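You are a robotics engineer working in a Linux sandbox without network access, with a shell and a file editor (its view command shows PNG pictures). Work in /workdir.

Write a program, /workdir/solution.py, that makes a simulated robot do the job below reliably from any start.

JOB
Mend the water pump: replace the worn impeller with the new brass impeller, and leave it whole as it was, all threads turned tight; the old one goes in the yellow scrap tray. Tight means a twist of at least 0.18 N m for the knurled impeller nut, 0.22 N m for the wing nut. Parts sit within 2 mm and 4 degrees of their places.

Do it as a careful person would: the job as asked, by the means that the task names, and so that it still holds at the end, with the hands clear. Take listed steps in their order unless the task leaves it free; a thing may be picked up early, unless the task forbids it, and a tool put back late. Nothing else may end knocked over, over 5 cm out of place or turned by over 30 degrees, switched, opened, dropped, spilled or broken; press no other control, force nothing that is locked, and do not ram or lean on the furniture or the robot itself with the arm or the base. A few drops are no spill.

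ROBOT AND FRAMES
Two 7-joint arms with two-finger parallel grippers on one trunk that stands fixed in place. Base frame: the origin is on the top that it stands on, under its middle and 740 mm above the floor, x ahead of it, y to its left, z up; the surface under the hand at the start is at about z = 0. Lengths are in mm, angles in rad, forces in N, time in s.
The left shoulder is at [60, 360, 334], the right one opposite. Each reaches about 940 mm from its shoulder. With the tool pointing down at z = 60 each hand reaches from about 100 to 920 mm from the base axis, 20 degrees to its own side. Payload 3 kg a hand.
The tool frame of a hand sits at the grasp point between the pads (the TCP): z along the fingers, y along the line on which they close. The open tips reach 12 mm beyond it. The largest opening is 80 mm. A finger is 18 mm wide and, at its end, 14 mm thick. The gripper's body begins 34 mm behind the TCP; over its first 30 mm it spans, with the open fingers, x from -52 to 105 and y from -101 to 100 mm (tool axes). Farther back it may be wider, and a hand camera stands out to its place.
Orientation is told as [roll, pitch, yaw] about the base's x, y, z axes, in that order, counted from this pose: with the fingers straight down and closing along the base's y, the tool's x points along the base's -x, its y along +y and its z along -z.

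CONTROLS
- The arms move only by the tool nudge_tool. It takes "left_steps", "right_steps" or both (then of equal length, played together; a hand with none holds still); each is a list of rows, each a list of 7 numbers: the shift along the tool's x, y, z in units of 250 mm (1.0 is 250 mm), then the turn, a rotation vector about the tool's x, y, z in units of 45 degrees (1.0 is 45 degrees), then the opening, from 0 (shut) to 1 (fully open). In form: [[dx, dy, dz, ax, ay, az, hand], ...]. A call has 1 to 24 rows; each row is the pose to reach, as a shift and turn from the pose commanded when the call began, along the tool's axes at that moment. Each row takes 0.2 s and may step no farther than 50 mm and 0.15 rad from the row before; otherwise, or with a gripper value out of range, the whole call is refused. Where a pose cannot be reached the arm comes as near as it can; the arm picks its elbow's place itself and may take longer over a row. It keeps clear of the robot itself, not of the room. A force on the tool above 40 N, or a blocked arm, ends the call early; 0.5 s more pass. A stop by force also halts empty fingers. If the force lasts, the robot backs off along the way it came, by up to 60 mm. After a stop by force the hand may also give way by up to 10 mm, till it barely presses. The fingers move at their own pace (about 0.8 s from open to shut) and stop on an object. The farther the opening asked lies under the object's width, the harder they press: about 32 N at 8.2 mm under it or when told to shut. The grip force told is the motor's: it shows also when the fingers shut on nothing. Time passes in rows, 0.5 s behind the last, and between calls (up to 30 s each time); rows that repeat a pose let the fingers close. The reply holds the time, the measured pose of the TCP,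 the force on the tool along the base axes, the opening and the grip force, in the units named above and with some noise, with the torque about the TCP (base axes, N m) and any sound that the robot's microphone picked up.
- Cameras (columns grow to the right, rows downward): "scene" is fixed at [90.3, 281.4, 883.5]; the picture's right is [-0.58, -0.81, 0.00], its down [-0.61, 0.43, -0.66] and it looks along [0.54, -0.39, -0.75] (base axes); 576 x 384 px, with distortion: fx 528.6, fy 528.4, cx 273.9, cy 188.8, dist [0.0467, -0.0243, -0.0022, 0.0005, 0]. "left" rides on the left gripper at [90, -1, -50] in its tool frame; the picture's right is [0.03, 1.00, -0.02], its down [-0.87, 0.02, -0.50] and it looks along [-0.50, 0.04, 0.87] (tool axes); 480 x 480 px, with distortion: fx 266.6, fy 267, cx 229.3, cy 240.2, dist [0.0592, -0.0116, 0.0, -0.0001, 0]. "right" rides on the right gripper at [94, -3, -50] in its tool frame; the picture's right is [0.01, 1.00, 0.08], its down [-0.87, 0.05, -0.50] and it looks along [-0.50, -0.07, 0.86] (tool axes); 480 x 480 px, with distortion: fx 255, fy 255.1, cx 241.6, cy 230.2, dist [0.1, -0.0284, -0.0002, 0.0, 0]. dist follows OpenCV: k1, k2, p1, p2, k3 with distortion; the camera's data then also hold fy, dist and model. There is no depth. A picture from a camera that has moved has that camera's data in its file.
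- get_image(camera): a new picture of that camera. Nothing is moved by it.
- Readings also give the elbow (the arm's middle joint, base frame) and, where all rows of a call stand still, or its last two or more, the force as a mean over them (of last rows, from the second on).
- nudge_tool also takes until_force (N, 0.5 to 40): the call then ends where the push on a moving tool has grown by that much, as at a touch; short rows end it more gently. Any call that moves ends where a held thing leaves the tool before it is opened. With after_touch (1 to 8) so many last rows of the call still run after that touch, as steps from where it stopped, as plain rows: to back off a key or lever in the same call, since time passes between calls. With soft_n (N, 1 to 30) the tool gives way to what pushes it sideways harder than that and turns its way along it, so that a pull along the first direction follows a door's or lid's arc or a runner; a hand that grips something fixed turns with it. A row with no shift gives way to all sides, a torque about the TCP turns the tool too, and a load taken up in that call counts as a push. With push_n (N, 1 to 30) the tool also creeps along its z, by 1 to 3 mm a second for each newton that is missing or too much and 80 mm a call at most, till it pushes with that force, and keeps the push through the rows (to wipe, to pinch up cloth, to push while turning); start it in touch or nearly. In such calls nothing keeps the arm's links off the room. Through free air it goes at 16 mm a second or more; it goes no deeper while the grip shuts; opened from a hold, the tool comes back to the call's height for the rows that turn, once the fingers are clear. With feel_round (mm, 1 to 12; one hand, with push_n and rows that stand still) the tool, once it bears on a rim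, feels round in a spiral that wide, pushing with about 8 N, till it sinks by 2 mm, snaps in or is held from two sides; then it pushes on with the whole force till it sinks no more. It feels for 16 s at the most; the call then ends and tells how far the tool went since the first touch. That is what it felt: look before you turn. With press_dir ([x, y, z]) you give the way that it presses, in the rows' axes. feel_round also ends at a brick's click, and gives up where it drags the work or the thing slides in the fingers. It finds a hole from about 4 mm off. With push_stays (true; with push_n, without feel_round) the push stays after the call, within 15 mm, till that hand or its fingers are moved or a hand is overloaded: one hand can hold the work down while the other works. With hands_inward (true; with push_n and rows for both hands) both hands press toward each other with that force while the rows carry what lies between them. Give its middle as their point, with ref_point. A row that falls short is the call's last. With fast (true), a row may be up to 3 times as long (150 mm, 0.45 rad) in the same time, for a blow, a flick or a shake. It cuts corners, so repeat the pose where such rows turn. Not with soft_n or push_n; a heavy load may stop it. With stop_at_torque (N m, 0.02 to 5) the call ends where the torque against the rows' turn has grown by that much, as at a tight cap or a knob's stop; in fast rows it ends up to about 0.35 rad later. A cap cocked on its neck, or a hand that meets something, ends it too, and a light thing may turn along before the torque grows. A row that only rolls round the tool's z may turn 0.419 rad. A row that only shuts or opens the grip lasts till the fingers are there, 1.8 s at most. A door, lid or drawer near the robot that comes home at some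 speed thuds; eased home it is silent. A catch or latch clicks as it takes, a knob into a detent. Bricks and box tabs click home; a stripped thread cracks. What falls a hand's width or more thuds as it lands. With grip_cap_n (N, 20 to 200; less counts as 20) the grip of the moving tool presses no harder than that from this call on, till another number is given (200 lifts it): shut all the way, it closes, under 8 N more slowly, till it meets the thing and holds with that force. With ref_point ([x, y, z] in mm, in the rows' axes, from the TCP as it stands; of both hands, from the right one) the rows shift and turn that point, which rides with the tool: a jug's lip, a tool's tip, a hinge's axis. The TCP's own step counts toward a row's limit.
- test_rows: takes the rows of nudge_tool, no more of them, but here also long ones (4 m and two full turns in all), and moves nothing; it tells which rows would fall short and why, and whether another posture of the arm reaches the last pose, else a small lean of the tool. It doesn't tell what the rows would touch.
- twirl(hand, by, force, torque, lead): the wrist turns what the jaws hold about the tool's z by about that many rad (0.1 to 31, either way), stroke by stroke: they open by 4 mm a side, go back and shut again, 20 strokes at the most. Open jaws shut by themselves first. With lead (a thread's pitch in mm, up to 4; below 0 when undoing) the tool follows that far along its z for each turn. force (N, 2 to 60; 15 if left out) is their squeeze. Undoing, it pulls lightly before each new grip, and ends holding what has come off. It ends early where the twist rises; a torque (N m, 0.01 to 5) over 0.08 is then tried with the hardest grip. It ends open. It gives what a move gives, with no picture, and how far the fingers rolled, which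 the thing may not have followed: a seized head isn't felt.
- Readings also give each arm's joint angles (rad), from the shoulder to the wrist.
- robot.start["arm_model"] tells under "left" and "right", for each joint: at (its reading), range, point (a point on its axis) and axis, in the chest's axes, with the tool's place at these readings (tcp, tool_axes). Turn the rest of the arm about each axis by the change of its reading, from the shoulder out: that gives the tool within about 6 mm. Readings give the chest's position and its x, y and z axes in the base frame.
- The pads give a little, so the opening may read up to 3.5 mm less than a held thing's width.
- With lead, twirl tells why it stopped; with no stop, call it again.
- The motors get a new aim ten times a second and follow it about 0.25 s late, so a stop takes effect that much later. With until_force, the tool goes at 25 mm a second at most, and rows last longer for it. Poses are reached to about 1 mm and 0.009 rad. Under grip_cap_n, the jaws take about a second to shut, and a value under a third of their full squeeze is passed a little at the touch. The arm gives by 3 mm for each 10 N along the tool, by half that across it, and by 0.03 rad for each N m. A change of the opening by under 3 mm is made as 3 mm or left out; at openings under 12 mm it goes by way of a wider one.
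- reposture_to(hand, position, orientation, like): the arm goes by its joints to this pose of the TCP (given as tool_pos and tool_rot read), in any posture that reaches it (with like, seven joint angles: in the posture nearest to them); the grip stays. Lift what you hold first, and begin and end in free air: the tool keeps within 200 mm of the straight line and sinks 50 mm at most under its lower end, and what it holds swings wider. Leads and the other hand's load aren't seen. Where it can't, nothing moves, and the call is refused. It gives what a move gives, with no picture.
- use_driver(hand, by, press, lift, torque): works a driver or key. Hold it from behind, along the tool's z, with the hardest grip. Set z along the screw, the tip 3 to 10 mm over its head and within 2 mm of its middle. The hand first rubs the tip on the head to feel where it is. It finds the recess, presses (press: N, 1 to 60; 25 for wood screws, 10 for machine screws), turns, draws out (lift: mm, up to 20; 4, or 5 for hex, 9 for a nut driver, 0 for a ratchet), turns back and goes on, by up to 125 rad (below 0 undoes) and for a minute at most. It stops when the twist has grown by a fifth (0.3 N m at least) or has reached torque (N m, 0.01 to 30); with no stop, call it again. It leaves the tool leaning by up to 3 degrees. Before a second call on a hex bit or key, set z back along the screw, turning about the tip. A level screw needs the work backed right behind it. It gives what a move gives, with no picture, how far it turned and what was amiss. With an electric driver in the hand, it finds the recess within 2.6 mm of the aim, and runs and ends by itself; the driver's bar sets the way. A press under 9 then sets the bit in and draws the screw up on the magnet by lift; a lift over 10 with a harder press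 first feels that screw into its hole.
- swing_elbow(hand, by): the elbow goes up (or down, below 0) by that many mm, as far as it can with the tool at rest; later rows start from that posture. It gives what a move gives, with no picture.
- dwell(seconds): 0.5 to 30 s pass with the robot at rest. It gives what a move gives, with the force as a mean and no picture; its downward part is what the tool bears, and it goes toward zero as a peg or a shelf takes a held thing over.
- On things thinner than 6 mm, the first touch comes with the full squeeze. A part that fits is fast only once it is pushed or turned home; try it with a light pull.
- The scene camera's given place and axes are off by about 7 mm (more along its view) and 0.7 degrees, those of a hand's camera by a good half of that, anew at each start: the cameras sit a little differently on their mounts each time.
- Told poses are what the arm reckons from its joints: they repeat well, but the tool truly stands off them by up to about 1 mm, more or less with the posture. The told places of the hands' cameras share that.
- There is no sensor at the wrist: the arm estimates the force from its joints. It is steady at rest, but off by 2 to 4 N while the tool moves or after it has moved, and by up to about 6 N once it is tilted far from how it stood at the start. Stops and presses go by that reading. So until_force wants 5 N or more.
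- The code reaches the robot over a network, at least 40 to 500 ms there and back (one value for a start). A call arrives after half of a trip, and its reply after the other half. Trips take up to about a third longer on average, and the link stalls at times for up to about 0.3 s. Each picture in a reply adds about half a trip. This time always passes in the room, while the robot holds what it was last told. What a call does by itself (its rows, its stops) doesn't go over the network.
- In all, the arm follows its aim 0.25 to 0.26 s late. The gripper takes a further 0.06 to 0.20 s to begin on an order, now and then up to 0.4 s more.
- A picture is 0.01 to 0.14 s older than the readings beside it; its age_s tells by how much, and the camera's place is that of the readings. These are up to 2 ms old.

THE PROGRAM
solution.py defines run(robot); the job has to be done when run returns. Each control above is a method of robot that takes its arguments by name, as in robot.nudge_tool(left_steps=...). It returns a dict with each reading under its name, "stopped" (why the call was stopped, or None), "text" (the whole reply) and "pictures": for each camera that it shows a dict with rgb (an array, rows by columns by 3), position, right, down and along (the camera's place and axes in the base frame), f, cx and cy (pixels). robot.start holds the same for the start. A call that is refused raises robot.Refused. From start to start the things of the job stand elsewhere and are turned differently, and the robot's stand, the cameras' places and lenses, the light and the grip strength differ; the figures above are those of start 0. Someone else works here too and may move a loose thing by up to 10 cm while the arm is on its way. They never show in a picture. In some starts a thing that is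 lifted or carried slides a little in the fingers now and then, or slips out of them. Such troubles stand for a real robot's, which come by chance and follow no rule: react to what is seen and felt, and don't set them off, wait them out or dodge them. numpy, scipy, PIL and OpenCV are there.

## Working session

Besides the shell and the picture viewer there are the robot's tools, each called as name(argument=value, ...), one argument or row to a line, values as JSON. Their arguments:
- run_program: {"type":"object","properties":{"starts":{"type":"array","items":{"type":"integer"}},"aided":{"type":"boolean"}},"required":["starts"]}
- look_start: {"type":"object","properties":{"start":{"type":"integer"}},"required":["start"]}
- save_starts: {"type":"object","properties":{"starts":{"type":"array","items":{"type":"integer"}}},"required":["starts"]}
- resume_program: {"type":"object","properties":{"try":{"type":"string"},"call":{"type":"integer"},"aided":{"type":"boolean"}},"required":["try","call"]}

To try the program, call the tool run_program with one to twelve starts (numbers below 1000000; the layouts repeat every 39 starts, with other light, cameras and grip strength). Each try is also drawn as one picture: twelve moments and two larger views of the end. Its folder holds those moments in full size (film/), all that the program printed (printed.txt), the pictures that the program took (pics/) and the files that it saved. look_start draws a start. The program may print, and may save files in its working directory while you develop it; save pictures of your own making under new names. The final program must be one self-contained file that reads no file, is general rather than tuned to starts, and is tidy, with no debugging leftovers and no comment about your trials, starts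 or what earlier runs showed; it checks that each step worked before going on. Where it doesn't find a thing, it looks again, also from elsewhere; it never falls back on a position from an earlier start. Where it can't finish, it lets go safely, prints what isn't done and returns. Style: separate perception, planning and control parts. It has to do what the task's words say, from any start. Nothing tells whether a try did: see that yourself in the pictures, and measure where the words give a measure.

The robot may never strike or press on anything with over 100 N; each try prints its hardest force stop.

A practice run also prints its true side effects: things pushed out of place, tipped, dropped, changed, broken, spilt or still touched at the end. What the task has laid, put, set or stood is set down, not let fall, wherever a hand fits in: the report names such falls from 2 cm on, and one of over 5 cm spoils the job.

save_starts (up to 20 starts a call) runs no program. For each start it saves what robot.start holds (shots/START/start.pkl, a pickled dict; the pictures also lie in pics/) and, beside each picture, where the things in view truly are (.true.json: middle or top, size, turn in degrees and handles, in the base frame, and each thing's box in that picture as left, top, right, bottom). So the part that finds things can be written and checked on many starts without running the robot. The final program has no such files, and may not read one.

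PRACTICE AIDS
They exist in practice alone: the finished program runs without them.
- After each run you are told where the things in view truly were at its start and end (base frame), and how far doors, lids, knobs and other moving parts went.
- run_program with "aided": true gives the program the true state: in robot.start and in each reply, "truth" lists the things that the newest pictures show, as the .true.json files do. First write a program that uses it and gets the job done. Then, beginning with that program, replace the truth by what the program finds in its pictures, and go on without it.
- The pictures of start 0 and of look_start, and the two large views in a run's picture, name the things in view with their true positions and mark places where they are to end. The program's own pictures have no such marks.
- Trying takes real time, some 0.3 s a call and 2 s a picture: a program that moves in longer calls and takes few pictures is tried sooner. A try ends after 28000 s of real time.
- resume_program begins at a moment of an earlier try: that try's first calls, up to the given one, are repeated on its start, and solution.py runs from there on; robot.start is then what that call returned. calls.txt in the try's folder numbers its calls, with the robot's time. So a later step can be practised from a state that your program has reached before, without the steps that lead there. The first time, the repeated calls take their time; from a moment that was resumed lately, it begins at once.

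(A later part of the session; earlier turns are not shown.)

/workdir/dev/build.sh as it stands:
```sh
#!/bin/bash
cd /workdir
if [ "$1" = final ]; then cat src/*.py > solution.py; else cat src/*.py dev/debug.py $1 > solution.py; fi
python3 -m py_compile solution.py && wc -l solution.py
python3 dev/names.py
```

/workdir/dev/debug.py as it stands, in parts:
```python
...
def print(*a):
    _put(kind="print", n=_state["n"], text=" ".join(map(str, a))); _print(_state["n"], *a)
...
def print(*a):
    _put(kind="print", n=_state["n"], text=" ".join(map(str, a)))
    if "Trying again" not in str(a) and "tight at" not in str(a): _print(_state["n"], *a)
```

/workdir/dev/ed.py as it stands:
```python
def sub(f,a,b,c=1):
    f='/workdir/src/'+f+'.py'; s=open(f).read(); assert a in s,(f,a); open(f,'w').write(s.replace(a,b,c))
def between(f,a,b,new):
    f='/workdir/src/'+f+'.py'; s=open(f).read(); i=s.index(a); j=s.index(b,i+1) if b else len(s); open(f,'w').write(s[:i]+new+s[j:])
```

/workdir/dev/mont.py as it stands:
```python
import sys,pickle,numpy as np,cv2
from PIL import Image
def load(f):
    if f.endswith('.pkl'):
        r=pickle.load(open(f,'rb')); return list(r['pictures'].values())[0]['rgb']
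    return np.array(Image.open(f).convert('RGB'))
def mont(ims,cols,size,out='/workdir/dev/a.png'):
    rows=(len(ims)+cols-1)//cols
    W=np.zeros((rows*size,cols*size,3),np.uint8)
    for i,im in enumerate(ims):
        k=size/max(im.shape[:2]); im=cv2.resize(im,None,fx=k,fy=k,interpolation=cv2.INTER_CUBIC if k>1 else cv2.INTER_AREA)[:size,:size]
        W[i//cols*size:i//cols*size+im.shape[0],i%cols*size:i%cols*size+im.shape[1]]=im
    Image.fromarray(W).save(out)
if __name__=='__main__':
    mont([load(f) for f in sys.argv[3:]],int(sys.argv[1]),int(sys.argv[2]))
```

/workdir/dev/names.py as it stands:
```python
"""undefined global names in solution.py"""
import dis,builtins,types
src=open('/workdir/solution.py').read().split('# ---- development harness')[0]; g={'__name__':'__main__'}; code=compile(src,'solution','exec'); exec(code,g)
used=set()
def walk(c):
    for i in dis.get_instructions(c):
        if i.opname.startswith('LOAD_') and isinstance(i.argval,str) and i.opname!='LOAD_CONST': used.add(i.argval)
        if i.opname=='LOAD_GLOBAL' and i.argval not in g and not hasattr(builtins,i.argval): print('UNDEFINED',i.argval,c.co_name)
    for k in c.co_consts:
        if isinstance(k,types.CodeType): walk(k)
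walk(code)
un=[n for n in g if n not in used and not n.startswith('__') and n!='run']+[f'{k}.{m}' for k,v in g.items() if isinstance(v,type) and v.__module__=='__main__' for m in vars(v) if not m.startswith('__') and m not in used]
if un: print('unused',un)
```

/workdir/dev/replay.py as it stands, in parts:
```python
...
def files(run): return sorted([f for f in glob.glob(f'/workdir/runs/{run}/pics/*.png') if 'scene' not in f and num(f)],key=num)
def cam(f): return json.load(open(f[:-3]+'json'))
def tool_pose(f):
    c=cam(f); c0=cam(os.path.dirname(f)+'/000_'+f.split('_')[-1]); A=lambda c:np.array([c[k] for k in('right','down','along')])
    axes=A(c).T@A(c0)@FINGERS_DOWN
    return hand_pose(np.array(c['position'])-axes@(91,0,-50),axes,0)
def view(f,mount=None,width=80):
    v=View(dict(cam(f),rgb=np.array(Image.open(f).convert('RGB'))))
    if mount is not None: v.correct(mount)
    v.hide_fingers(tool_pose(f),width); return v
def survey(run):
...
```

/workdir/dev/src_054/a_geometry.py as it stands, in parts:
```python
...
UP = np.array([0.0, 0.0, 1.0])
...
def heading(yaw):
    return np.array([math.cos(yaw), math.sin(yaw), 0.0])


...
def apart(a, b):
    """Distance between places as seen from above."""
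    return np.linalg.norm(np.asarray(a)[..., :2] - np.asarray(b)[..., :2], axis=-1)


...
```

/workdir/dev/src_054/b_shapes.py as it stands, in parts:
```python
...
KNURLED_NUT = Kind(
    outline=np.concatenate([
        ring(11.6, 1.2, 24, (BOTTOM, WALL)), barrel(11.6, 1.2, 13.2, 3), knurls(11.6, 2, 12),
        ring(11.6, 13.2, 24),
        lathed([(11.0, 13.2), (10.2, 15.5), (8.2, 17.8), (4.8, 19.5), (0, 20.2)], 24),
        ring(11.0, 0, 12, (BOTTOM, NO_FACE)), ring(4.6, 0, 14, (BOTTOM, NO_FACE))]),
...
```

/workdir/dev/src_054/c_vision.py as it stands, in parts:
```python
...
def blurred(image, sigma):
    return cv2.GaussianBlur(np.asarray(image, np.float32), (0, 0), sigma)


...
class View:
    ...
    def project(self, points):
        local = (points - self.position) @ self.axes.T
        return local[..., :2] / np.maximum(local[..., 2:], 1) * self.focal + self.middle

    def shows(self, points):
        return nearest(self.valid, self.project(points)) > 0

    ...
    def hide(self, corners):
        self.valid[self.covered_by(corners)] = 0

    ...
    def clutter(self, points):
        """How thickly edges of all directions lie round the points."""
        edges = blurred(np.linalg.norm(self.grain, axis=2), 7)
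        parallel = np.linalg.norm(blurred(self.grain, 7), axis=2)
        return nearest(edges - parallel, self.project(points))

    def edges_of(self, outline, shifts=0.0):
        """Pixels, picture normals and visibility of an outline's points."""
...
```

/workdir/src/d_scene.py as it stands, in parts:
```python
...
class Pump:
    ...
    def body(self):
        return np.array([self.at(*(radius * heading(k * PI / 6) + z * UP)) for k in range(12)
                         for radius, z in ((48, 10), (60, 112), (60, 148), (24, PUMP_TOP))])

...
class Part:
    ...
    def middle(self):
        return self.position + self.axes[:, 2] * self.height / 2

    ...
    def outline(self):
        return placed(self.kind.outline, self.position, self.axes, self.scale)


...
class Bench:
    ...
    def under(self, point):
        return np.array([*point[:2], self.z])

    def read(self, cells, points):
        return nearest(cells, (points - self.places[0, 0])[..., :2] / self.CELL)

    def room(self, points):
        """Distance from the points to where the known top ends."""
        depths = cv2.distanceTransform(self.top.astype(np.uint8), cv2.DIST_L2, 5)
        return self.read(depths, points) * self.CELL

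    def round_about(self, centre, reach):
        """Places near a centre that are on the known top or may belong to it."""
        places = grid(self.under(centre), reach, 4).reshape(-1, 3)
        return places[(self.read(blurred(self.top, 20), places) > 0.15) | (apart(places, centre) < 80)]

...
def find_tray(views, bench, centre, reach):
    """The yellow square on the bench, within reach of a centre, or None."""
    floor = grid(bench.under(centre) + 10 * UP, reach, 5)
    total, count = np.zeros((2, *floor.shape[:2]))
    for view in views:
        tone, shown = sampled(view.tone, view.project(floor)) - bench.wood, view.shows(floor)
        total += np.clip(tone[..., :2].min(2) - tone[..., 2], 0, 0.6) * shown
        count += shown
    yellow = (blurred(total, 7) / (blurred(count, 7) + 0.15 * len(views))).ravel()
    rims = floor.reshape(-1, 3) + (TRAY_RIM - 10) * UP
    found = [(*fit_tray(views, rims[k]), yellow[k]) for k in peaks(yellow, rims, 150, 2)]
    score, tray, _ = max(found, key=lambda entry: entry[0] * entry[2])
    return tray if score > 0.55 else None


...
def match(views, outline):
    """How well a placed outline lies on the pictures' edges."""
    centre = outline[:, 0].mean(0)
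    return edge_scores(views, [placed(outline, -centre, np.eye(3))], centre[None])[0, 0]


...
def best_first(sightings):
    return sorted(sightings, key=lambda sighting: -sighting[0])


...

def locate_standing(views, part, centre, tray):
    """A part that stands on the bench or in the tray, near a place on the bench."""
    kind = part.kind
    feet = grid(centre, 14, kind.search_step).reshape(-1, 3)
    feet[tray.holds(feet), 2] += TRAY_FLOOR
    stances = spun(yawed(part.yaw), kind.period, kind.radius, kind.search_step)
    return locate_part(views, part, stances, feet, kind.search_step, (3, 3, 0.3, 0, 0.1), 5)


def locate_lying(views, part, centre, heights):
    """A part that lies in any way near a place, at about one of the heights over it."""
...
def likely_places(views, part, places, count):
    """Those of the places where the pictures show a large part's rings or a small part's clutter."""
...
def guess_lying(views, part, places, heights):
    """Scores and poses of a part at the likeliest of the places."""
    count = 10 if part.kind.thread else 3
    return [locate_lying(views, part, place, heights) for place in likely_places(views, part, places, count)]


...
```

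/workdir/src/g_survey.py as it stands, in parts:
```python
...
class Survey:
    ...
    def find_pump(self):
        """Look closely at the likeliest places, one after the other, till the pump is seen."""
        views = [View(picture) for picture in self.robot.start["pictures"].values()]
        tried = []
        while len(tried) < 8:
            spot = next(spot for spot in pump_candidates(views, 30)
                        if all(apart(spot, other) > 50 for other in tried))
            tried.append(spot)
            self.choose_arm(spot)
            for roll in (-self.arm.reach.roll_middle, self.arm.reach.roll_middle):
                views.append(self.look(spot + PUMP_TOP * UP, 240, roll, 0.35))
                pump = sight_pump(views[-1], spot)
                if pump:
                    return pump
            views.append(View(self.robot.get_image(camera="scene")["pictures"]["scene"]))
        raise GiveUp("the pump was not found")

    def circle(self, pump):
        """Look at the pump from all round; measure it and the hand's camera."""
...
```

```bash
cd /workdir/dev; python - <<'E'
from ed import *
sub('d_scene','return tray if score > 0.55 else None','return tray if score > 0.6 else None')
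E
cd ..; cat src/j_nuts.py
```

```text
# --------------------------------------------------------------------------------------
# Control: turning the nuts
# --------------------------------------------------------------------------------------

UNDO, DO_UP = 1, -1
TWIST_LIMIT = {UNDO: 1.6, DO_UP: 0.5}


class NutDriver:
    """Turns a nut on the pump with the wrist, stroke by stroke.

    TIGHT is the twist that has to be felt, in N m; it leaves a margin for the readings' noise.
    """
    STROKE = TIGHT = HOVER = None

    def __init__(self, arm, nut, level, height, opening):
        self.arm, self.nut, self.level, self.opening = arm, nut, level, opening
        self.pitch, self.thread = nut.kind.pitch * nut.scale, nut.kind.thread * nut.scale
        self.middle = arm.reach.middle_yaw(nut.seat)
        self.seated = upright_pose(nut.seat + height * UP, self.middle)

    def stroke_ends(self, way):
        return self.middle - way * self.STROKE / 2, self.middle + way * self.STROKE / 2

    def engage(self, rise, yaw):
        """Bring the fingers down round the nut, which stands by rise over its seat."""
        self.arm.opening = self.opening
        self.arm.travel(changed(self.seated, rise + self.HOVER, yaw=yaw), self.level)
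        self.arm.settle(changed(self.seated, rise, yaw=yaw))

    def spin(self, way, turns):
        """Turn the nut; True if the fingers are left on it, ready to tighten it."""
        raise NotImplementedError

    def tighten(self):
        """Wind the nut home and let go of it; return the twist that it took."""
        raise NotImplementedError

    def let_go(self):
        """Open the fingers; return the clockwise twist that they were giving."""
        return self.arm.unload_twist(self.opening)

    def unscrew(self):
        self.spin(UNDO, max(self.thread - self.nut.rise, 0) / self.pitch + 1)
        self.let_go()

    def screw_down(self):
        """Turn the nut down its thread; return the twist that it took at the end."""
        ready = self.spin(DO_UP, max(self.nut.rise, 0) / self.pitch + 0.7)
        return self.tighten() if ready else 0.0


class WingNutDriver(NutDriver):
    """Turns a wing nut with the half open fingers as a fork, half a turn at each stroke."""
    STROKE, TIGHT, HOVER = PI + 0.4, 0.4, 18
    PLAY = 0.73     # of the wings in the fork, to each side

    def __init__(self, arm, nut, level):
        super().__init__(arm, nut, level, nut.height + 4.5, 20 * nut.scale)
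        self.seated = changed(arm.reach.leaned(changed(self.seated, rise=20)), rise=-20)

    def spin(self, way, turns):
        arm, nut = self.arm, self.nut
        first, last = self.stroke_ends(way)
        rise, highest = nut.rise, max(nut.rise, self.thread + 0.5)
        self.engage(rise, first + way * ((way * (nut.yaw - first) + 0.35) % PI - 0.35))
        for left in reversed(range(math.ceil(2 * turns) + 1)):
            if way == UNDO and not left:
                last = arm.reach.bearing(nut.seat) + self.PLAY  # leaves the wings easy to take
            share = max(0, abs(last - arm.aim[5]) - 0.4) / (2 * PI)
            rise = np.clip(rise + way * share * self.pitch, 0, highest)
            swing = 0.06 if way == DO_UP and rise <= 0.3 else 0.4
            if not arm.go(changed(self.seated, rise, yaw=last), swing=swing, stop_at_torque=TWIST_LIMIT[way]):
                return True
            eased, over = last - way * 0.14, rise + 12 + 35 * np.linalg.norm(self.seated[3:5])
            way_back = [changed(self.seated, height, yaw=yaw)
                        for height, yaw in ((rise, eased), (over, eased), (over, first), (rise, first))]
            anew = arm.elbow_astray
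            if not arm.go(*way_back[:2 if anew or not left else 4], until_force=BUMP):
                break
            if anew and left:
                self.engage(rise, first)
        return False

    def tighten(self):
        arm = self.arm
        for _ in range(15):
            height = min(arm.aim[2], self.seated[2] + 1)
            arm.go(changed(self.seated, z=height, yaw=arm.aim[5] - 0.035))
            if arm.twist > self.TIGHT + 0.27:
                return self.let_go()
        self.let_go()
        return 0.0

    def let_go(self):
        return self.arm.unload_twist(self.opening + 12)


class KnurledNutDriver(NutDriver):
    """Turns the knurled nut with a fresh grip at each stroke, till it has twice held firm."""
    STROKE, TIGHT, HOVER = 4.5, 0.24, 22

    def __init__(self, arm, nut, level):
        super().__init__(arm, nut, level, nut.kind.tips * nut.scale + TIP_LENGTH, nut.width + 10)

    def spin(self, way, turns):
        arm, nut = self.arm, self.nut
        first, last = self.stroke_ends(way)
        rise, highest = nut.rise, max(nut.rise, self.thread)
        share = self.STROKE / (2 * PI)
        self.engage(rise, first)
        for left in reversed(range(math.ceil(turns / share))):
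            rise = np.clip(rise + way * share * self.pitch, 0, highest)
            arm.grip(SHUT)
            if arm.width < 0.8 * nut.width:
                raise Setback(f"the fingers missed the {nut.name}")
            if not arm.go(changed(self.seated, rise, yaw=last), stop_at_torque=TWIST_LIMIT[way]):
                break
            self.let_go()
            if left and arm.elbow_astray:
                self.engage(rise, first)
            elif left:
                arm.insist(changed(self.seated, rise, yaw=first))
        return True

    def tighten(self):
        arm, twists = self.arm, [0.0]
        for more in (0.15, 0.2, 0.33, 0.1, 0.2, 0.15, 0.25):
            arm.grip(SHUT)
            arm.go(changed(arm.aim, yaw=arm.aim[5] - more), swing=0.05)
            twist = self.let_go()
            if min(twist, max(twists)) >= self.TIGHT:
                return twist
            twists.append(twist)
            if arm.aim[5] < self.middle - self.STROKE / 2:
                arm.insist(changed(arm.aim, yaw=arm.aim[5] + PI / 2))
        return 0.0
```

```bash
cd /workdir; dev/build.sh final; cp solution.py dev/final_058.py; awk 'length>110' solution.py | wc -l
```

```text
2068 solution.py
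0
```

run_program(
  starts=[278,279,280,281,282,283,284,285,286,287,288,289],
)

```text
start 278: the program ran to its end; ended at 1797 s after 880 calls; force stops 0; side effects: none; picture: runs/058_start278/film.png
truly, at the start (base frame, mm): new brass impeller middle [562.0, 323.0, 11.0], turned 83.0 degrees; pump inlet cover middle [757.0, 337.0, 172.0], turned -145.0 degrees; knurled impeller nut middle [757.0, 337.0, 172.0], turned -145.0 degrees; wing nut middle [818.0, 380.0, 169.0], turned 118.0 degrees; wing nut middle [696.0, 295.0, 168.0], turned -145.0 degrees; pan top [574.0, 99.0, 0.0], turned -127.0 degrees
truly, at the end (base frame, mm): pump inlet cover middle [757.0, 338.0, 172.0], turned -146.0 degrees; knurled impeller nut middle [757.0, 337.0, 172.0], turned 178.0 degrees; wing nut middle [818.0, 380.0, 168.0], turned 49.0 degrees; wing nut middle [696.0, 295.0, 168.0], turned 11.0 degrees; worn impeller middle [575.0, 97.0, 14.0], turned 180.0 degrees; pan top [574.0, 99.0, 0.0], turned -127.0 degrees; yellow scrap tray middle [574.0, 99.0, 11.0], turned -127.0 degrees; leaflet middle [924.0, 170.0, 120.0], turned -154.0 degrees
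Trying again, as the part slipped out of the fingers.
The knurled nut is tight at 0.43 N m.
The first wing nut is tight at 0.74 N m.
The second wing nut is tight at 0.85 N m.
The pump is mended.

start 279: the program ran to its end; ended at 1669 s after 755 calls; force stops 0; side effects: none; picture: runs/058_start279/film.png
truly, at the start (base frame, mm): new brass impeller middle [457.0, 12.0, 7.0], turned 57.0 degrees; pump inlet cover middle [705.0, -71.0, 172.0], turned -173.0 degrees; knurled impeller nut middle [705.0, -71.0, 173.0], turned 7.0 degrees; wing nut middle [781.0, -62.0, 170.0], turned -42.0 degrees; wing nut middle [630.0, -80.0, 168.0], turned -173.0 degrees; pan top [418.0, -178.0, -4.0], turned -173.0 degrees
truly, at the end (base frame, mm): new brass impeller middle [706.0, -71.0, 146.0], turned 67.0 degrees; pump inlet cover middle [306.0, 8.0, 18.0], turned -173.0 degrees; knurled impeller nut middle [336.0, -268.0, 4.0], turned 99.0 degrees; wing nut middle [556.0, -181.0, 3.0], turned 60.0 degrees; wing nut middle [556.0, 49.0, 3.0], turned 60.0 degrees; worn impeller middle [417.0, -180.0, 11.0], turned 180.0 degrees; pan top [418.0, -178.0, -4.0], turned -173.0 degrees; leaflet middle [813.0, -331.0, 130.0], turned -168.0 degrees; yellow scrap tray middle [418.0, -178.0, 6.0], turned -173.0 degrees
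Trying again, as the part slipped out of the fingers.
Giving up, as the knurled nut was not found. Not done: screw on the knurled nut, fit the cover, screw on the first wing nut, screw on the second wing nut, check on the worn impeller.

start 280: the program ran to its end; ended at 1460 s after 779 calls; force stops 0; side effects: none; picture: runs/058_start280/film.png
truly, at the start (base frame, mm): new brass impeller middle [473.0, 116.0, 7.0], turned -10.0 degrees; pump inlet cover middle [714.0, 52.0, 170.0], turned -166.0 degrees; knurled impeller nut middle [714.0, 52.0, 170.0], turned -166.0 degrees; wing nut middle [787.0, 71.0, 168.0], turned 65.0 degrees; wing nut middle [642.0, 34.0, 168.0], turned -77.0 degrees; pan top [441.0, -115.0, -4.0], turned -123.0 degrees; yellow scrap tray middle [441.0, -115.0, 7.0], turned -123.0 degrees; leaflet middle [816.0, -214.0, 121.0], turned -170.0 degrees
truly, at the end (base frame, mm): pump inlet cover middle [715.0, 52.0, 170.0], turned -166.0 degrees; knurled impeller nut middle [714.0, 52.0, 170.0], turned -140.0 degrees; wing nut middle [787.0, 71.0, 166.0], turned 22.0 degrees; wing nut middle [642.0, 34.0, 166.0], turned -176.0 degrees; worn impeller middle [442.0, -117.0, 11.0], turned 180.0 degrees; pan top [441.0, -115.0, -4.0], turned -123.0 degrees; yellow scrap tray middle [441.0, -115.0, 7.0], turned -123.0 degrees; leaflet middle [816.0, -214.0, 121.0], turned -170.0 degrees
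The knurled nut is tight at 0.40 N m.
The first wing nut is tight at 0.91 N m.
The second wing nut is tight at 0.87 N m.
The pump is mended.

start 281: the program ran to its end; ended at 1514 s after 673 calls; force stops 0; side effects: none; picture: runs/058_start281/film.png
truly, at the start (base frame, mm): new brass impeller middle [471.0, 48.0, 11.0], turned -100.0 degrees; pump inlet cover middle [739.0, -4.0, 169.0], turned -170.0 degrees; knurled impeller nut middle [739.0, -4.0, 170.0], turned -100.0 degrees; wing nut middle [811.0, 9.0, 166.0], turned 138.0 degrees; wing nut middle [667.0, -17.0, 167.0], turned 91.0 degrees; pan top [552.0, -94.0, 0.0], turned -176.0 degrees; leaflet middle [793.0, -279.0, 137.0], turned -171.0 degrees
truly, at the end (base frame, mm): pump inlet cover middle [739.0, -5.0, 169.0], turned -170.0 degrees; knurled impeller nut middle [739.0, -4.0, 169.0], turned -171.0 degrees; wing nut middle [811.0, 9.0, 165.0], turned -5.0 degrees; wing nut middle [667.0, -17.0, 165.0], turned 147.0 degrees; worn impeller middle [553.0, -95.0, 15.0], turned 150.0 degrees; pan top [552.0, -94.0, 0.0], turned -176.0 degrees; yellow scrap tray middle [552.0, -94.0, 12.0], turned -176.0 degrees; leaflet middle [793.0, -279.0, 137.0], turned -171.0 degrees
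The knurled nut is tight at 0.41 N m.
The first wing nut is tight at 0.63 N m.
The second wing nut is tight at 0.58 N m.
The pump is mended.

start 282: the program ran to its end; ended at 2283 s after 1015 calls; force stops 0; side effects: none; picture: runs/058_start282/film.png
truly, at the start (base frame, mm): new brass impeller middle [453.0, -13.0, 4.0], turned -28.0 degrees; pump inlet cover middle [706.0, -111.0, 163.0], turned -177.0 degrees; knurled impeller nut middle [706.0, -111.0, 163.0], turned 5.0 degrees; wing nut middle [779.0, -107.0, 159.0], turned -177.0 degrees; wing nut middle [633.0, -115.0, 160.0], turned 132.0 degrees; pan top [383.0, -200.0, -6.0], turned -176.0 degrees
truly, at the end (base frame, mm): new brass impeller middle [706.0, -111.0, 138.0], turned -57.0 degrees; pump inlet cover middle [706.0, -111.0, 163.0], turned -177.0 degrees; knurled impeller nut middle [706.0, -111.0, 163.0], turned -154.0 degrees; wing nut middle [779.0, -107.0, 159.0], turned -165.0 degrees; wing nut middle [633.0, -115.0, 159.0], turned -30.0 degrees; worn impeller middle [383.0, -202.0, 9.0], turned -180.0 degrees; pan top [383.0, -200.0, -6.0], turned -176.0 degrees; yellow scrap tray middle [383.0, -200.0, 6.0], turned -176.0 degrees
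The knurled nut is tight at 0.33 N m.
The first wing nut is tight at 0.76 N m.
The second wing nut is tight at 0.66 N m.
The pump is mended.

start 283: the program ran to its end; ended at 1630 s after 903 calls; force stops 0; side effects: none; picture: runs/058_start283/film.png
truly, at the start (base frame, mm): new brass impeller middle [507.0, 29.0, 7.0], turned 72.0 degrees; pump inlet cover middle [712.0, 17.0, 153.0], turned -167.0 degrees; knurled impeller nut middle [712.0, 17.0, 152.0], turned -167.0 degrees; wing nut middle [778.0, 33.0, 150.0], turned -135.0 degrees; wing nut middle [647.0, 2.0, 150.0], turned -7.0 degrees; pan top [425.0, -145.0, -2.0], turned -154.0 degrees; yellow scrap tray middle [425.0, -145.0, 9.0], turned -154.0 degrees; leaflet middle [797.0, -214.0, 122.0], turned -166.0 degrees
truly, at the end (base frame, mm): pump inlet cover middle [713.0, 17.0, 153.0], turned -167.0 degrees; knurled impeller nut middle [712.0, 17.0, 152.0], turned 7.0 degrees; wing nut middle [778.0, 33.0, 149.0], turned -44.0 degrees; wing nut middle [647.0, 2.0, 149.0], turned 137.0 degrees; worn impeller middle [426.0, -149.0, 11.0], turned 165.0 degrees; pan top [425.0, -145.0, -2.0], turned -154.0 degrees; yellow scrap tray middle [425.0, -145.0, 9.0], turned -154.0 degrees; leaflet middle [797.0, -214.0, 122.0], turned -166.0 degrees
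The knurled nut is tight at 0.40 N m.
The first wing nut is tight at 0.94 N m.
The second wing nut is tight at 0.86 N m.
The pump is mended.

start 284: the program ran to its end; ended at 1718 s after 837 calls; force stops 0; side effects: none; picture: runs/058_start284/film.png
truly, at the start (base frame, mm): new brass impeller middle [569.0, -4.0, 12.0], turned 179.0 degrees; pump inlet cover middle [712.0, -21.0, 179.0], turned -167.0 degrees; knurled impeller nut middle [712.0, -21.0, 179.0], turned -33.0 degrees; wing nut middle [787.0, -3.0, 175.0], turned -167.0 degrees; wing nut middle [638.0, -39.0, 176.0], turned 125.0 degrees; pan top [395.0, -109.0, 1.0], turned -161.0 degrees; leaflet middle [761.0, -296.0, 140.0], turned -168.0 degrees
truly, at the end (base frame, mm): new brass impeller middle [712.0, -21.0, 153.0], turned -106.0 degrees; pump inlet cover middle [713.0, -22.0, 179.0], turned -166.0 degrees; knurled impeller nut middle [712.0, -21.0, 179.0], turned 168.0 degrees; wing nut middle [787.0, -3.0, 175.0], turned 174.0 degrees; wing nut middle [638.0, -39.0, 175.0], turned -1.0 degrees; worn impeller middle [395.0, -110.0, 16.0], turned -180.0 degrees; pan top [395.0, -109.0, 1.0], turned -161.0 degrees; yellow scrap tray middle [395.0, -109.0, 13.0], turned -161.0 degrees
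The knurled nut is tight at 0.29 N m.
Trying again, as the part slipped out of the fingers.
The first wing nut is tight at 0.73 N m.
The second wing nut is tight at 0.58 N m.
The pump is mended.

start 285: the program ran to its end; ended at 1378 s after 709 calls; force stops 0; side effects: none; picture: runs/058_start285/film.png
truly, at the start (base frame, mm): new brass impeller middle [420.0, -165.0, 7.0], turned 85.0 degrees; pump inlet cover middle [615.0, -292.0, 158.0], turned 172.0 degrees; knurled impeller nut middle [615.0, -292.0, 157.0], turned 172.0 degrees; wing nut middle [683.0, -302.0, 155.0], turned 25.0 degrees; wing nut middle [546.0, -283.0, 154.0], turned 172.0 degrees; pan top [320.0, -337.0, -2.0], turned -178.0 degrees; leaflet middle [569.0, -562.0, 132.0], turned 175.0 degrees
truly, at the end (base frame, mm): new brass impeller middle [615.0, -293.0, 134.0], turned 52.0 degrees; pump inlet cover middle [615.0, -293.0, 158.0], turned 172.0 degrees; knurled impeller nut middle [615.0, -292.0, 157.0], turned 88.0 degrees; wing nut middle [683.0, -302.0, 153.0], turned -54.0 degrees; wing nut middle [546.0, -283.0, 153.0], turned -41.0 degrees; worn impeller middle [337.0, -336.0, 11.0], turned 150.0 degrees; pan top [320.0, -337.0, -2.0], turned -178.0 degrees; yellow scrap tray middle [320.0, -337.0, 9.0], turned -178.0 degrees; leaflet middle [569.0, -562.0, 132.0], turned 175.0 degrees
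The knurled nut is tight at 0.25 N m.
The first wing nut is tight at 0.90 N m.
The second wing nut is tight at 0.96 N m.
The pump is mended.

start 286: the program ran to its end; ended at 1756 s after 859 calls; force stops 0; side effects: none; picture: runs/058_start286/film.png
truly, at the start (base frame, mm): new brass impeller middle [661.0, 7.0, 6.0], turned -18.0 degrees; pump inlet cover middle [681.0, -153.0, 170.0], turned -178.0 degrees; knurled impeller nut middle [681.0, -153.0, 170.0], turned -178.0 degrees; wing nut middle [757.0, -151.0, 166.0], turned -178.0 degrees; wing nut middle [606.0, -155.0, 167.0], turned 114.0 degrees; pan top [398.0, -169.0, -5.0], turned -165.0 degrees; leaflet middle [606.0, -432.0, 134.0], turned -179.0 degrees; yellow scrap tray middle [398.0, -169.0, 6.0], turned -165.0 degrees
truly, at the end (base frame, mm): new brass impeller middle [681.0, -153.0, 144.0], turned -118.0 degrees; pump inlet cover middle [682.0, -153.0, 170.0], turned -178.0 degrees; knurled impeller nut middle [681.0, -153.0, 170.0], turned 113.0 degrees; wing nut middle [757.0, -151.0, 166.0], turned -9.0 degrees; wing nut middle [606.0, -155.0, 166.0], turned 169.0 degrees; worn impeller middle [398.0, -171.0, 10.0], turned -165.0 degrees; pan top [398.0, -169.0, -5.0], turned -165.0 degrees; yellow scrap tray middle [398.0, -169.0, 6.0], turned -165.0 degrees; leaflet middle [606.0, -432.0, 134.0], turned -179.0 degrees
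The knurled nut is tight at 0.37 N m.
The first wing nut is tight at 0.79 N m.
The second wing nut is tight at 0.70 N m.
The pump is mended.

start 287: the program ran to its end; ended at 1304 s after 692 calls; force stops 0; side effects: none; picture: runs/058_start287/film.png
truly, at the start (base frame, mm): new brass impeller middle [513.0, -112.0, 13.0], turned 175.0 degrees; pump inlet cover middle [614.0, -257.0, 177.0], turned 178.0 degrees; knurled impeller nut middle [614.0, -257.0, 179.0], turned 164.0 degrees; wing nut middle [690.0, -260.0, 173.0], turned 178.0 degrees; wing nut middle [539.0, -255.0, 173.0], turned 178.0 degrees; pan top [334.0, -189.0, 2.0], turned 165.0 degrees; leaflet middle [663.0, -516.0, 137.0], turned -180.0 degrees
truly, at the end (base frame, mm): new brass impeller middle [614.0, -257.0, 151.0], turned 178.0 degrees; pump inlet cover middle [614.0, -257.0, 177.0], turned 178.0 degrees; knurled impeller nut middle [614.0, -257.0, 177.0], turned 66.0 degrees; wing nut middle [690.0, -260.0, 173.0], turned -75.0 degrees; wing nut middle [539.0, -255.0, 173.0], turned -77.0 degrees; worn impeller middle [333.0, -190.0, 17.0], turned -121.0 degrees; pan top [334.0, -189.0, 3.0], turned 165.0 degrees; yellow scrap tray middle [334.0, -189.0, 14.0], turned 165.0 degrees
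The knurled nut is tight at 0.63 N m.
The first wing nut is tight at 0.81 N m.
The second wing nut is tight at 0.88 N m.
The pump is mended.

start 288: the program ran to its end; ended at 1672 s after 794 calls; force stops 0; side effects: none; picture: runs/058_start288/film.png
truly, at the start (base frame, mm): new brass impeller middle [471.0, 21.0, 14.0], turned -13.0 degrees; pump inlet cover middle [617.0, -107.0, 178.0], turned -179.0 degrees; knurled impeller nut middle [617.0, -107.0, 178.0], turned -57.0 degrees; wing nut middle [692.0, -105.0, 174.0], turned -83.0 degrees; wing nut middle [542.0, -108.0, 174.0], turned 49.0 degrees; pan top [394.0, -132.0, 4.0], turned -169.0 degrees; leaflet middle [665.0, -373.0, 131.0], turned -173.0 degrees
truly, at the end (base frame, mm): pump inlet cover middle [617.0, -106.0, 178.0], turned -179.0 degrees; knurled impeller nut middle [617.0, -107.0, 177.0], turned -136.0 degrees; wing nut middle [692.0, -105.0, 173.0], turned -147.0 degrees; wing nut middle [542.0, -108.0, 173.0], turned -117.0 degrees; worn impeller middle [396.0, -132.0, 19.0], turned 165.0 degrees; pan top [394.0, -132.0, 4.0], turned -169.0 degrees; yellow scrap tray middle [394.0, -132.0, 16.0], turned -169.0 degrees; leaflet middle [665.0, -373.0, 131.0], turned -173.0 degrees
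The knurled nut is tight at 0.34 N m.
The first wing nut is tight at 0.63 N m.
The second wing nut is tight at 0.69 N m.
The pump is mended.

start 289: the program ran to its end; ended at 2241 s after 972 calls; force stops 0; side effects: wp wing0 on the floor; picture: runs/058_start289/film.png
truly, at the start (base frame, mm): new brass impeller middle [449.0, -65.0, 14.0], turned 99.0 degrees; pump inlet cover middle [607.0, -156.0, 174.0], turned 176.0 degrees; knurled impeller nut middle [607.0, -156.0, 174.0], turned 150.0 degrees; wing nut middle [680.0, -161.0, 171.0], turned -78.0 degrees; wing nut middle [534.0, -151.0, 171.0], turned 31.0 degrees; pan top [400.0, -207.0, 3.0], turned 168.0 degrees; leaflet middle [549.0, -431.0, 142.0], turned 176.0 degrees
truly, at the end (base frame, mm): new brass impeller middle [607.0, -156.0, 148.0], turned 56.0 degrees; pump inlet cover middle [608.0, -156.0, 174.0], turned 176.0 degrees; knurled impeller nut middle [607.0, -156.0, 173.0], turned -16.0 degrees; wing nut middle [-264.0, 860.0, -733.0], turned -78.0 degrees; wing nut middle [534.0, -151.0, 169.0], turned 74.0 degrees; worn impeller middle [402.0, -208.0, 17.0], turned 135.0 degrees; pan top [400.0, -207.0, 3.0], turned 168.0 degrees; yellow scrap tray middle [400.0, -207.0, 13.0], turned 168.0 degrees; leaflet middle [549.0, -431.0, 142.0], turned 176.0 degrees
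Trying again, as the part slipped out of the fingers.
The knurled nut is tight at 0.50 N m.
Trying again, as the part slipped out of the fingers.
The first wing nut is tight at 0.85 N m.
Trying again, as the part slipped out of the fingers.
Trying again, as the part slipped out of the fingers.
Trying again, as the part slipped out of the fingers.
Giving up, as the second wing nut was not found. Not done: screw on the second wing nut, check on the worn impeller.
```

```bash
cd /workdir/dev; cat > t_279.py <<'E'
from replay import *
from mont import mont
run='058_start279'; P=np.array([336,-268,4.])
pump,m,bench,tray,k=survey(run); F=files(run); ims=[]
print('room',bench.room(P),'maybe',bench.read(blurred(bench.top,20),P),pump.position)
calls=[l.split() for l in open(f'/workdir/runs/{run}/calls.txt') if 'get_image' in l]
for c,f in list(zip(calls,F))[-75:]:
    v=view(f,m); print(c[0],np.round(cam(f)['position']).astype(int).tolist(),int(v.shows(P)),end='; ')
    if v.shows(P):
        im=(np.exp(v.tone)-25).clip(0,255).astype(np.uint8); t=cv2.resize(cv2.getRectSubPix(im,(100,100),tuple(map(float,v.project(P)))),(180,180),interpolation=cv2.INTER_CUBIC)
        cv2.putText(t,c[0],(3,15),0,0.5,(255,255,255),1); ims.append(t)
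mont(ims[-28:],7,180)
E
python t_279.py
```

```text
room 0.0 maybe 0.6284418 [705.49 -72.28  -9.2 ]
441 [469, -391, 107] 0; 444 [773, -119, 285] 0; 447 [624, -67, 285] 0; 460 [384, -196, 335] 0; 463 [436, -209, 336] 1; 467 [377, -253, 90] 0; 476 [377, -253, 132] 0; 481 [433, -68, 128] 0; 492 [696, -154, 266] 0; 498 [696, -153, 206] 0; 504 [773, -119, 285] 0; 507 [623, -68, 285] 0; 512 [470, -390, 107] 0; 528 [512, -318, 105] 1; 533 [406, -367, 105] 0; 538 [418, -251, 105] 0; 543 [432, -253, 115] 1; 548 [337, -322, 115] 1; 553 [326, -205, 115] 1; 558 [552, -212, 117] 1; 563 [458, -280, 117] 0; 568 [447, -165, 117] 0; 573 [448, -229, 118] 1; 578 [356, -301, 118] 1; 583 [341, -186, 118] 1; 586 [383, -100, 315] 1; 588 [347, -245, 315] 1; 590 [488, -296, 316] 1; 592 [553, -161, 315] 1; 596 [407, -82, 117] 1; 601 [346, -181, 117] 0; 606 [290, -78, 117] 1; 611 [535, -80, 119] 0; 616 [459, -168, 120] 0; 621 [421, -58, 119] 0; 624 [544, -39, 315] 0; 626 [506, -183, 316] 0; 628 [645, -237, 315] 0; 630 [713, -103, 315] 1; 634 [766, -278, 286] 1; 638 [660, -329, 286] 0; 642 [671, -212, 286] 0; 646 [293, 30, 316] 1; 648 [313, -117, 316] 0; 650 [463, -113, 315] 1; 652 [473, 36, 316] 1; 655 [773, -76, 260] 1; 659 [684, -151, 260] 0; 663 [663, -37, 260] 0; 668 [276, 26, 109] 0; 673 [257, -89, 124] 0; 678 [167, -14, 124] 0; 682 [740, -85, 272] 1; 686 [651, -162, 272] 0; 690 [629, -47, 272] 0; 693 [462, 100, 316] 0; 695 [464, -49, 315] 0; 697 [613, -61, 315] 0; 699 [642, 85, 315] 1; 702 [752, -75, 272] 1; 706 [664, -152, 273] 0; 710 [641, -38, 272] 0; 714 [812, -33, 261] 1; 718 [725, -112, 261] 0; 722 [702, 3, 261] 0; 725 [705, 22, 316] 0; 727 [665, -122, 316] 0; 729 [805, -176, 316] 0; 731 [872, -44, 317] 1; 734 [754, -51, 262] 1; 738 [669, -130, 262] 0; 742 [644, -16, 261] 0; 746 [749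, -28, 265] 1; 750 [666, -110, 265] 0; 754 [637, 3, 265] 0; 
```

View /workdir/dev/a.png

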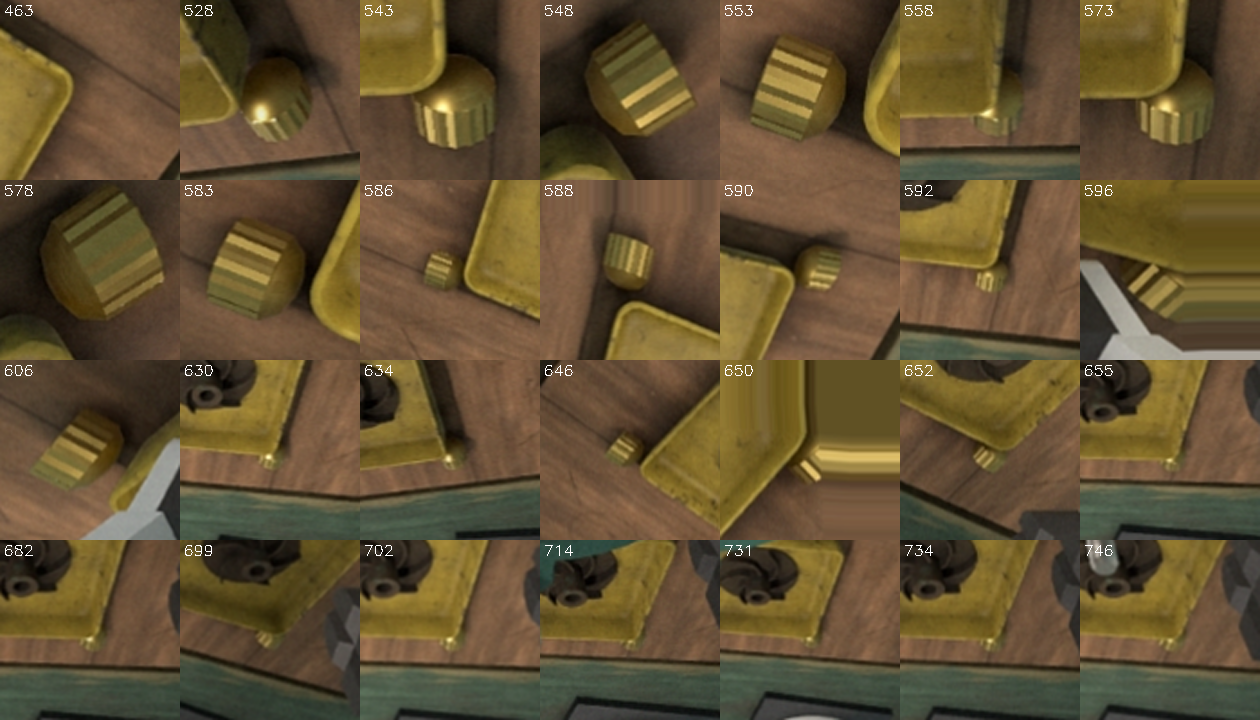

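```bash
cd /workdir/dev; cat > t_279.py <<'E'
from replay import *
from mont import mont
run='058_start279'; P=np.array([336,-268,4.])
pump,m,bench,tray,k=survey(run); F=files(run); ims=[]
calls=[int(l.split()[0]) for l in open(f'/workdir/runs/{run}/calls.txt') if 'get_image' in l]; F=dict(zip(calls,F))
part=pump.part('knurled nut',KNURLED_NUT)
def draw(v,o,k=330):
    px,n,seen=v.edges_of(o); im=(np.exp(v.tone)-25).clip(0,255).astype(np.uint8)
    c=(px.max(0)+px.min(0))/2; h=int((px.max(0)-px.min(0)).max()*.7+5); M=np.array([[k/2/h,0,k/2-c[0]*k/2/h],[0,k/2/h,k/2-c[1]*k/2/h]])
    im=cv2.warpAffine(im,M,(k,k),flags=cv2.INTER_CUBIC)
    for p in px[seen]: cv2.circle(im,tuple(int(round(a)) for a in M@[*p,1]),2,(255,0,0),-1)
    return im
for ns in ((543,548,553),(573,578,583)):
    V=[view(F[n],m) for n in ns]
    mid=np.mean([np.array(cam(F[n])['position'])+75*heading(tool_pose(F[n])[5]) for n in ns],0)-117*UP; g=mid-UP*part.height/2
    for name,(s,p) in (('standing',locate_standing(V,part,bench.under(g),tray)),('lying',locate_lying(V,part,g,(-4,0,4))),('at truth',locate_lying(V,part,bench.under(P),(-4,0,4)))):
        print(ns,mid,name,'%.2f'%s,p.middle,'tilt %.2f'%p.tilt,['%.2f'%match([v],p.outline()) for v in V])
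        if name=='lying' and ns[0]==543: ims+=[draw(v,p.outline()) for v in V]
mont(ims,3,330)
E
python t_279.py; cat insp2.py scores.py | head -60
```

```text
(543, 548, 553) [ 364.7  -260.16   -2.13] standing 0.14 [ 360.21 -251.03    6.32] tilt 0.00 ['0.15', '0.05', '0.24']
(543, 548, 553) [ 364.7  -260.16   -2.13] lying 0.21 [ 364.3  -251.7    -2.78] tilt 1.52 ['0.39', '0.12', '0.12']
(543, 548, 553) [ 364.7  -260.16   -2.13] at truth 0.50 [ 334.53 -269.41    4.12] tilt 1.58 ['0.38', '0.64', '0.59']
(573, 578, 583) [ 381.67 -238.83    1.17] standing 0.11 [ 393.94 -235.05    6.44] tilt 0.00 ['0.16', '-0.04', '0.20']
(573, 578, 583) [ 381.67 -238.83    1.17] lying 0.20 [ 393.4  -238.52    1.42] tilt 2.33 ['0.08', '0.37', '0.12']
(573, 578, 583) [ 381.67 -238.83    1.17] at truth 0.25 [ 333.11 -271.16    5.96] tilt 0.68 ['0.04', '0.37', '0.31']
from env import *
from multiprocessing import Pool
def one(d):
    R=records(d); P=pics(R); out=[]
    if not any(r['kind']=='see' and r['stack'][-1]=='inspect' for r in R): return out
    plan,_=planner_of(R,30); plan.parts=[]
    ob=plan.obstacles(None)
    for i,r in enumerate(R):
        if r['kind']=='see' and r['name']=='locate_lying' and r['stack'][-1]=='inspect':
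            st=R[i-1]['result']; ly=r['result']; sc,p=st if st[0]>ly[0]-.06 else ly; p=part_of(p)
            Q=[q for q in P if q['n']<=r['n']][-3:]; t=tr(sum([q['rep']['truth'] for q in Q],[]),p.name,p.middle)
            e=np.linalg.norm(p.middle-t['centre']) if t else 999
            gap=(apart(ob,p.middle)-ob[:,2]).min(); room=plan.bench.room(p.middle)
            out.append((p.name[-8:],round(float(sc),2),d[-11:],r['n'],int(e),int(gap),int(room),bool(plan.tray.holds(p.middle)),p.middle.round(),int(np.degrees(p.tilt)),t and t['tilt']))
    return out
A=sum(Pool(8).map(one,sum([sorted(glob.glob('/workdir/runs/'+a)) for a in sys.argv[1:]],[])),[])
print('true, low'); [print(*a) for a in sorted(A,key=lambda a:a[1]) if a[4]<12 and a[1]<.46]
print(len([a for a in A if a[4]<12]))
print('false, high'); [print(*a) for a in sorted(A,key=lambda a:-a[1]) if a[4]>=12 and (a[1]>.3 or a[1]>.2 and a[5]>5 and a[6]>5)]
from lg import *
import collections
S=collections.defaultdict(list)
for d in sum([sorted(glob.glob('/workdir/runs/'+a)) for a in sys.argv[1:]],[]):
    truth=None
    for r in records(d):
        if r['kind']=='call': truth=r['rep'].get('truth',truth)
        if r['kind']=='see' and r['name']=='locate_part':
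            sc,p=r['result']; t=tr(truth,p['name'],p['position'])
            e=p['position']-foot(t) if t else np.full(3,99.)
            S[r['stack'][-1],p['name'].replace('first ','').replace('second ','')].append((sc,*e,t['tilt'] if t else 0))
for k in sorted(S):
    a=np.array(S[k]); ok=(np.abs(a[:,1:4]).max(1)<5)&(a[:,4]<20)
    print('%-16s %-15s n%3d'%(*k,ok.sum()),'low',' '.join('%.2f'%x for x in np.sort(a[ok,0])[:3]),'med %.2f'%np.median(a[ok,0]),'sd',a[ok,1:4].std(0),'z',a[ok,3].min().round(1),a[ok,3].max().round(1),'| false',' '.join('%.2f'%x for x in np.sort(a[~ok,0])[::-1][:6]))
```

View /workdir/dev/a.png

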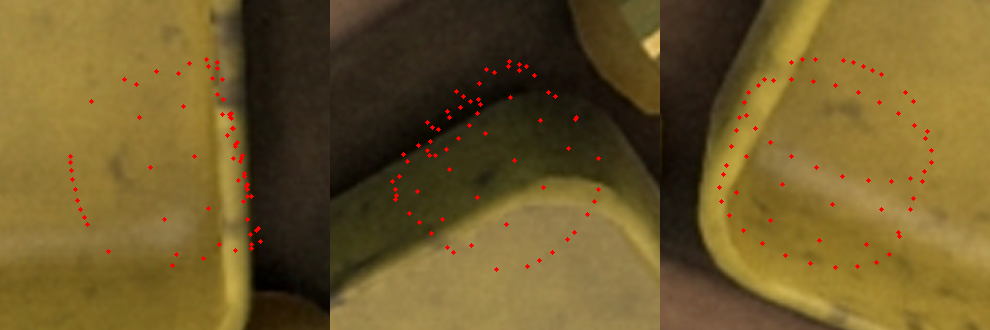

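```bash
cd /workdir/dev; cat > t_279b.py <<'E'
from replay import *
import time
run='058_start279'; P=np.array([335,-269,4.])
pump,m,bench,tray,k=survey(run); F=files(run)
calls=[int(l.split()[0]) for l in open(f'/workdir/runs/{run}/calls.txt') if 'get_image' in l]; F=dict(zip(calls,F))
part=pump.part('knurled nut',KNURLED_NUT)
for ns in ((528,533,538),(543,548,553),(573,578,583),(586,588,590,592),(646,648,650,652)):
    V=[view(F[n],m) for n in ns]; c=np.mean([cam(F[n])['position'] for n in ns],0)
    for v in V: v.hide(pump.body())
    places=bench.round_about(c,230); places=places[apart(places,(417,-180))>46]
    L=likely_places(V,part,places,40); t0=time.process_time()
    s,p=locate_lying(V,part,bench.under(P),(0,)); t=time.process_time()-t0; s4,p4=locate_lying(V,part,bench.under(P),(2,))
    print(ns,'in places',apart(places,P).min().round(),'rank',np.flatnonzero(apart(L,P)<16),apart(L,P).min().round(),'at truth %.2f'%s,p.middle,'+2: %.2f'%s4,'%.2fs'%t,'clutter',[round(float(v.clutter(P)),2) for v in V],[int(v.shows(P)) for v in V])
    print('    ',[(round(float(s),2),p.middle[:2].round().astype(int).tolist()) for s,p in best_first(guess_lying(V,part,places,(0,)))[:6]])
E
python t_279b.py; cat t_stray.py | head -30; ls ../runs | sed 's/_.*//' | uniq -c | awk '{printf "%s:%s ",$2,$1}'
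```

```text
(528, 533, 538) in places 2.0 rank [0] 15.0 at truth 0.32 [ 333.88 -268.92    4.04] +2: 0.36 0.60s clutter [0.34, 0.03, 0.0] [1, 0, 0]
     [(0.37, [433, -222]), (0.36, [372, -260]), (0.33, [436, -222]), (0.3, [486, -219]), (0.3, [355, -262]), (0.28, [382, -239])]
(543, 548, 553) in places 2.0 rank [0] 10.0 at truth 0.40 [ 335.02 -269.3     4.35] +2: 0.49 0.59s clutter [0.45, 0.13, 0.22] [1, 1, 1]
     [(0.33, [329, -272]), (0.29, [400, -211]), (0.25, [381, -186]), (0.25, [335, -270]), (0.23, [430, -212]), (0.21, [281, -394])]
(573, 578, 583) in places 2.0 rank [3 7] 6.0 at truth 0.23 [ 332.9  -271.38    2.36] +2: 0.25 0.61s clutter [0.48, 0.24, 0.32] [1, 1, 1]
     [(0.29, [500, -214]), (0.29, [502, -222]), (0.28, [507, -225]), (0.26, [382, -190]), (0.26, [432, -141]), (0.23, [331, -272])]
(586, 588, 590, 592) in places 1.0 rank [2] 4.0 at truth 0.30 [ 331.85 -277.37    0.28] +2: 0.31 0.80s clutter [0.6, 0.5, 0.62, 0.59] [1, 1, 1, 1]
     [(0.48, [260, 21]), (0.38, [640, -154]), (0.37, [347, -114]), (0.34, [469, -103]), (0.31, [634, -9]), (0.31, [591, -285])]
(646, 648, 650, 652) in places 2.0 rank [ 2 11] 10.0 at truth 0.33 [ 329.18 -273.55    3.19] +2: 0.36 0.78s clutter [0.62, 0.01, 0.57, 0.42] [1, 0, 1, 1]
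     [(0.4, [381, 16]), (0.36, [328, -274]), (0.36, [237, -27]), (0.35, [548, 42]), (0.32, [551, 41]), (0.31, [476, -251])]
from env import *
ims=[]; half=int(sys.argv[1])
for i,(d,R,name,V,t) in enumerate(drops()):
    if i%2!=half: continue
    t0=time.time(); pump,m=pump_of(R); c=np.array(t['centre']); part=Part(name,kind_of(name),pump.scale,c,c,np.eye(3))
    top=grid(pump.position,80*pump.scale,3).reshape(-1,3)
    if 'wing' in name: top=np.concatenate([top[apart(top,pump.position)<78*pump.scale]+z*pump.scale*UP for z in (145,150,156)])
    else: top=np.concatenate([top[apart(top,pump.position)<42*pump.scale]+z*pump.scale*UP for z in (126,131,136)])
    s1=locate_part(V,part,all_stances(part,3),top,3,(3,3,3),8)
    body=np.array([pump.at(*(r*heading(k*PI/6)+z*UP)) for k in range(12) for r,z in ((48,10),(58,112),(58,148),(24,182))])
    for v in V: v.valid[v.covered_by(body)]=0
    g=grid(np.r_[np.mean([v.position for v in V],0)[:2],pump.position[2]],220,3.5).reshape(-1,3)
    busy=np.array([np.where(v.shows(g+9*UP),nearest(blurred(np.linalg.norm(v.grain,axis=2),7),v.project(g+9*UP)),np.nan) for v in V])
    ok=(np.isfinite(busy).sum(0)>=2); b=np.where(ok,np.nanmean(np.where(ok,busy,0),0),0); bt=b[apart(g,c).argmin()]
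    g=g[b>.08]
    s2=locate_part(V,part,all_stances(part,3.5),g,3.5,(3,3,3),12)
    s3=locate_part(V,part,all_stances(part,2),grid(c-10*UP,4,2).reshape(-1,3),2,(3,3,3),4) if c[2]<60 else (0,part)
    f=lambda s:'%.2f e%3.0f t%3.0f'%(s[0],np.linalg.norm(s[1].middle-c),np.degrees(s[1].tilt))
    print(d[-2:],name[:5],'z%3.0f t%3.0f'%(c[2],t['tilt']),'| top',f(s1),'| ground',f(s2),'| true',f(s3),'views',sum(v.shows(c) for v in V),'busy %.2f'%bt,len(g),'%.0fs'%(time.time()-t0),flush=True)
003:1 004:1 005:1 006:1 007:1 008:1 009:2 010:1 011:1 012:1 013:1 014:1 015:6 016:3 017:1 018:4 019:6 020:4 021:1 022:1 023:1 024:1 025:12 026:12 027:12 028:8 029:1 030:1 031:1 032:8 033:12 034:1 035:1 037:1 038:8 039:12 040:12 041:1 042:10 043:8 044:12 045:12 046:12 047:12 048:12 049:2 050:12 051:12 052:3 053:12 054:12 055:12 056:6 057:12 058:12 
```

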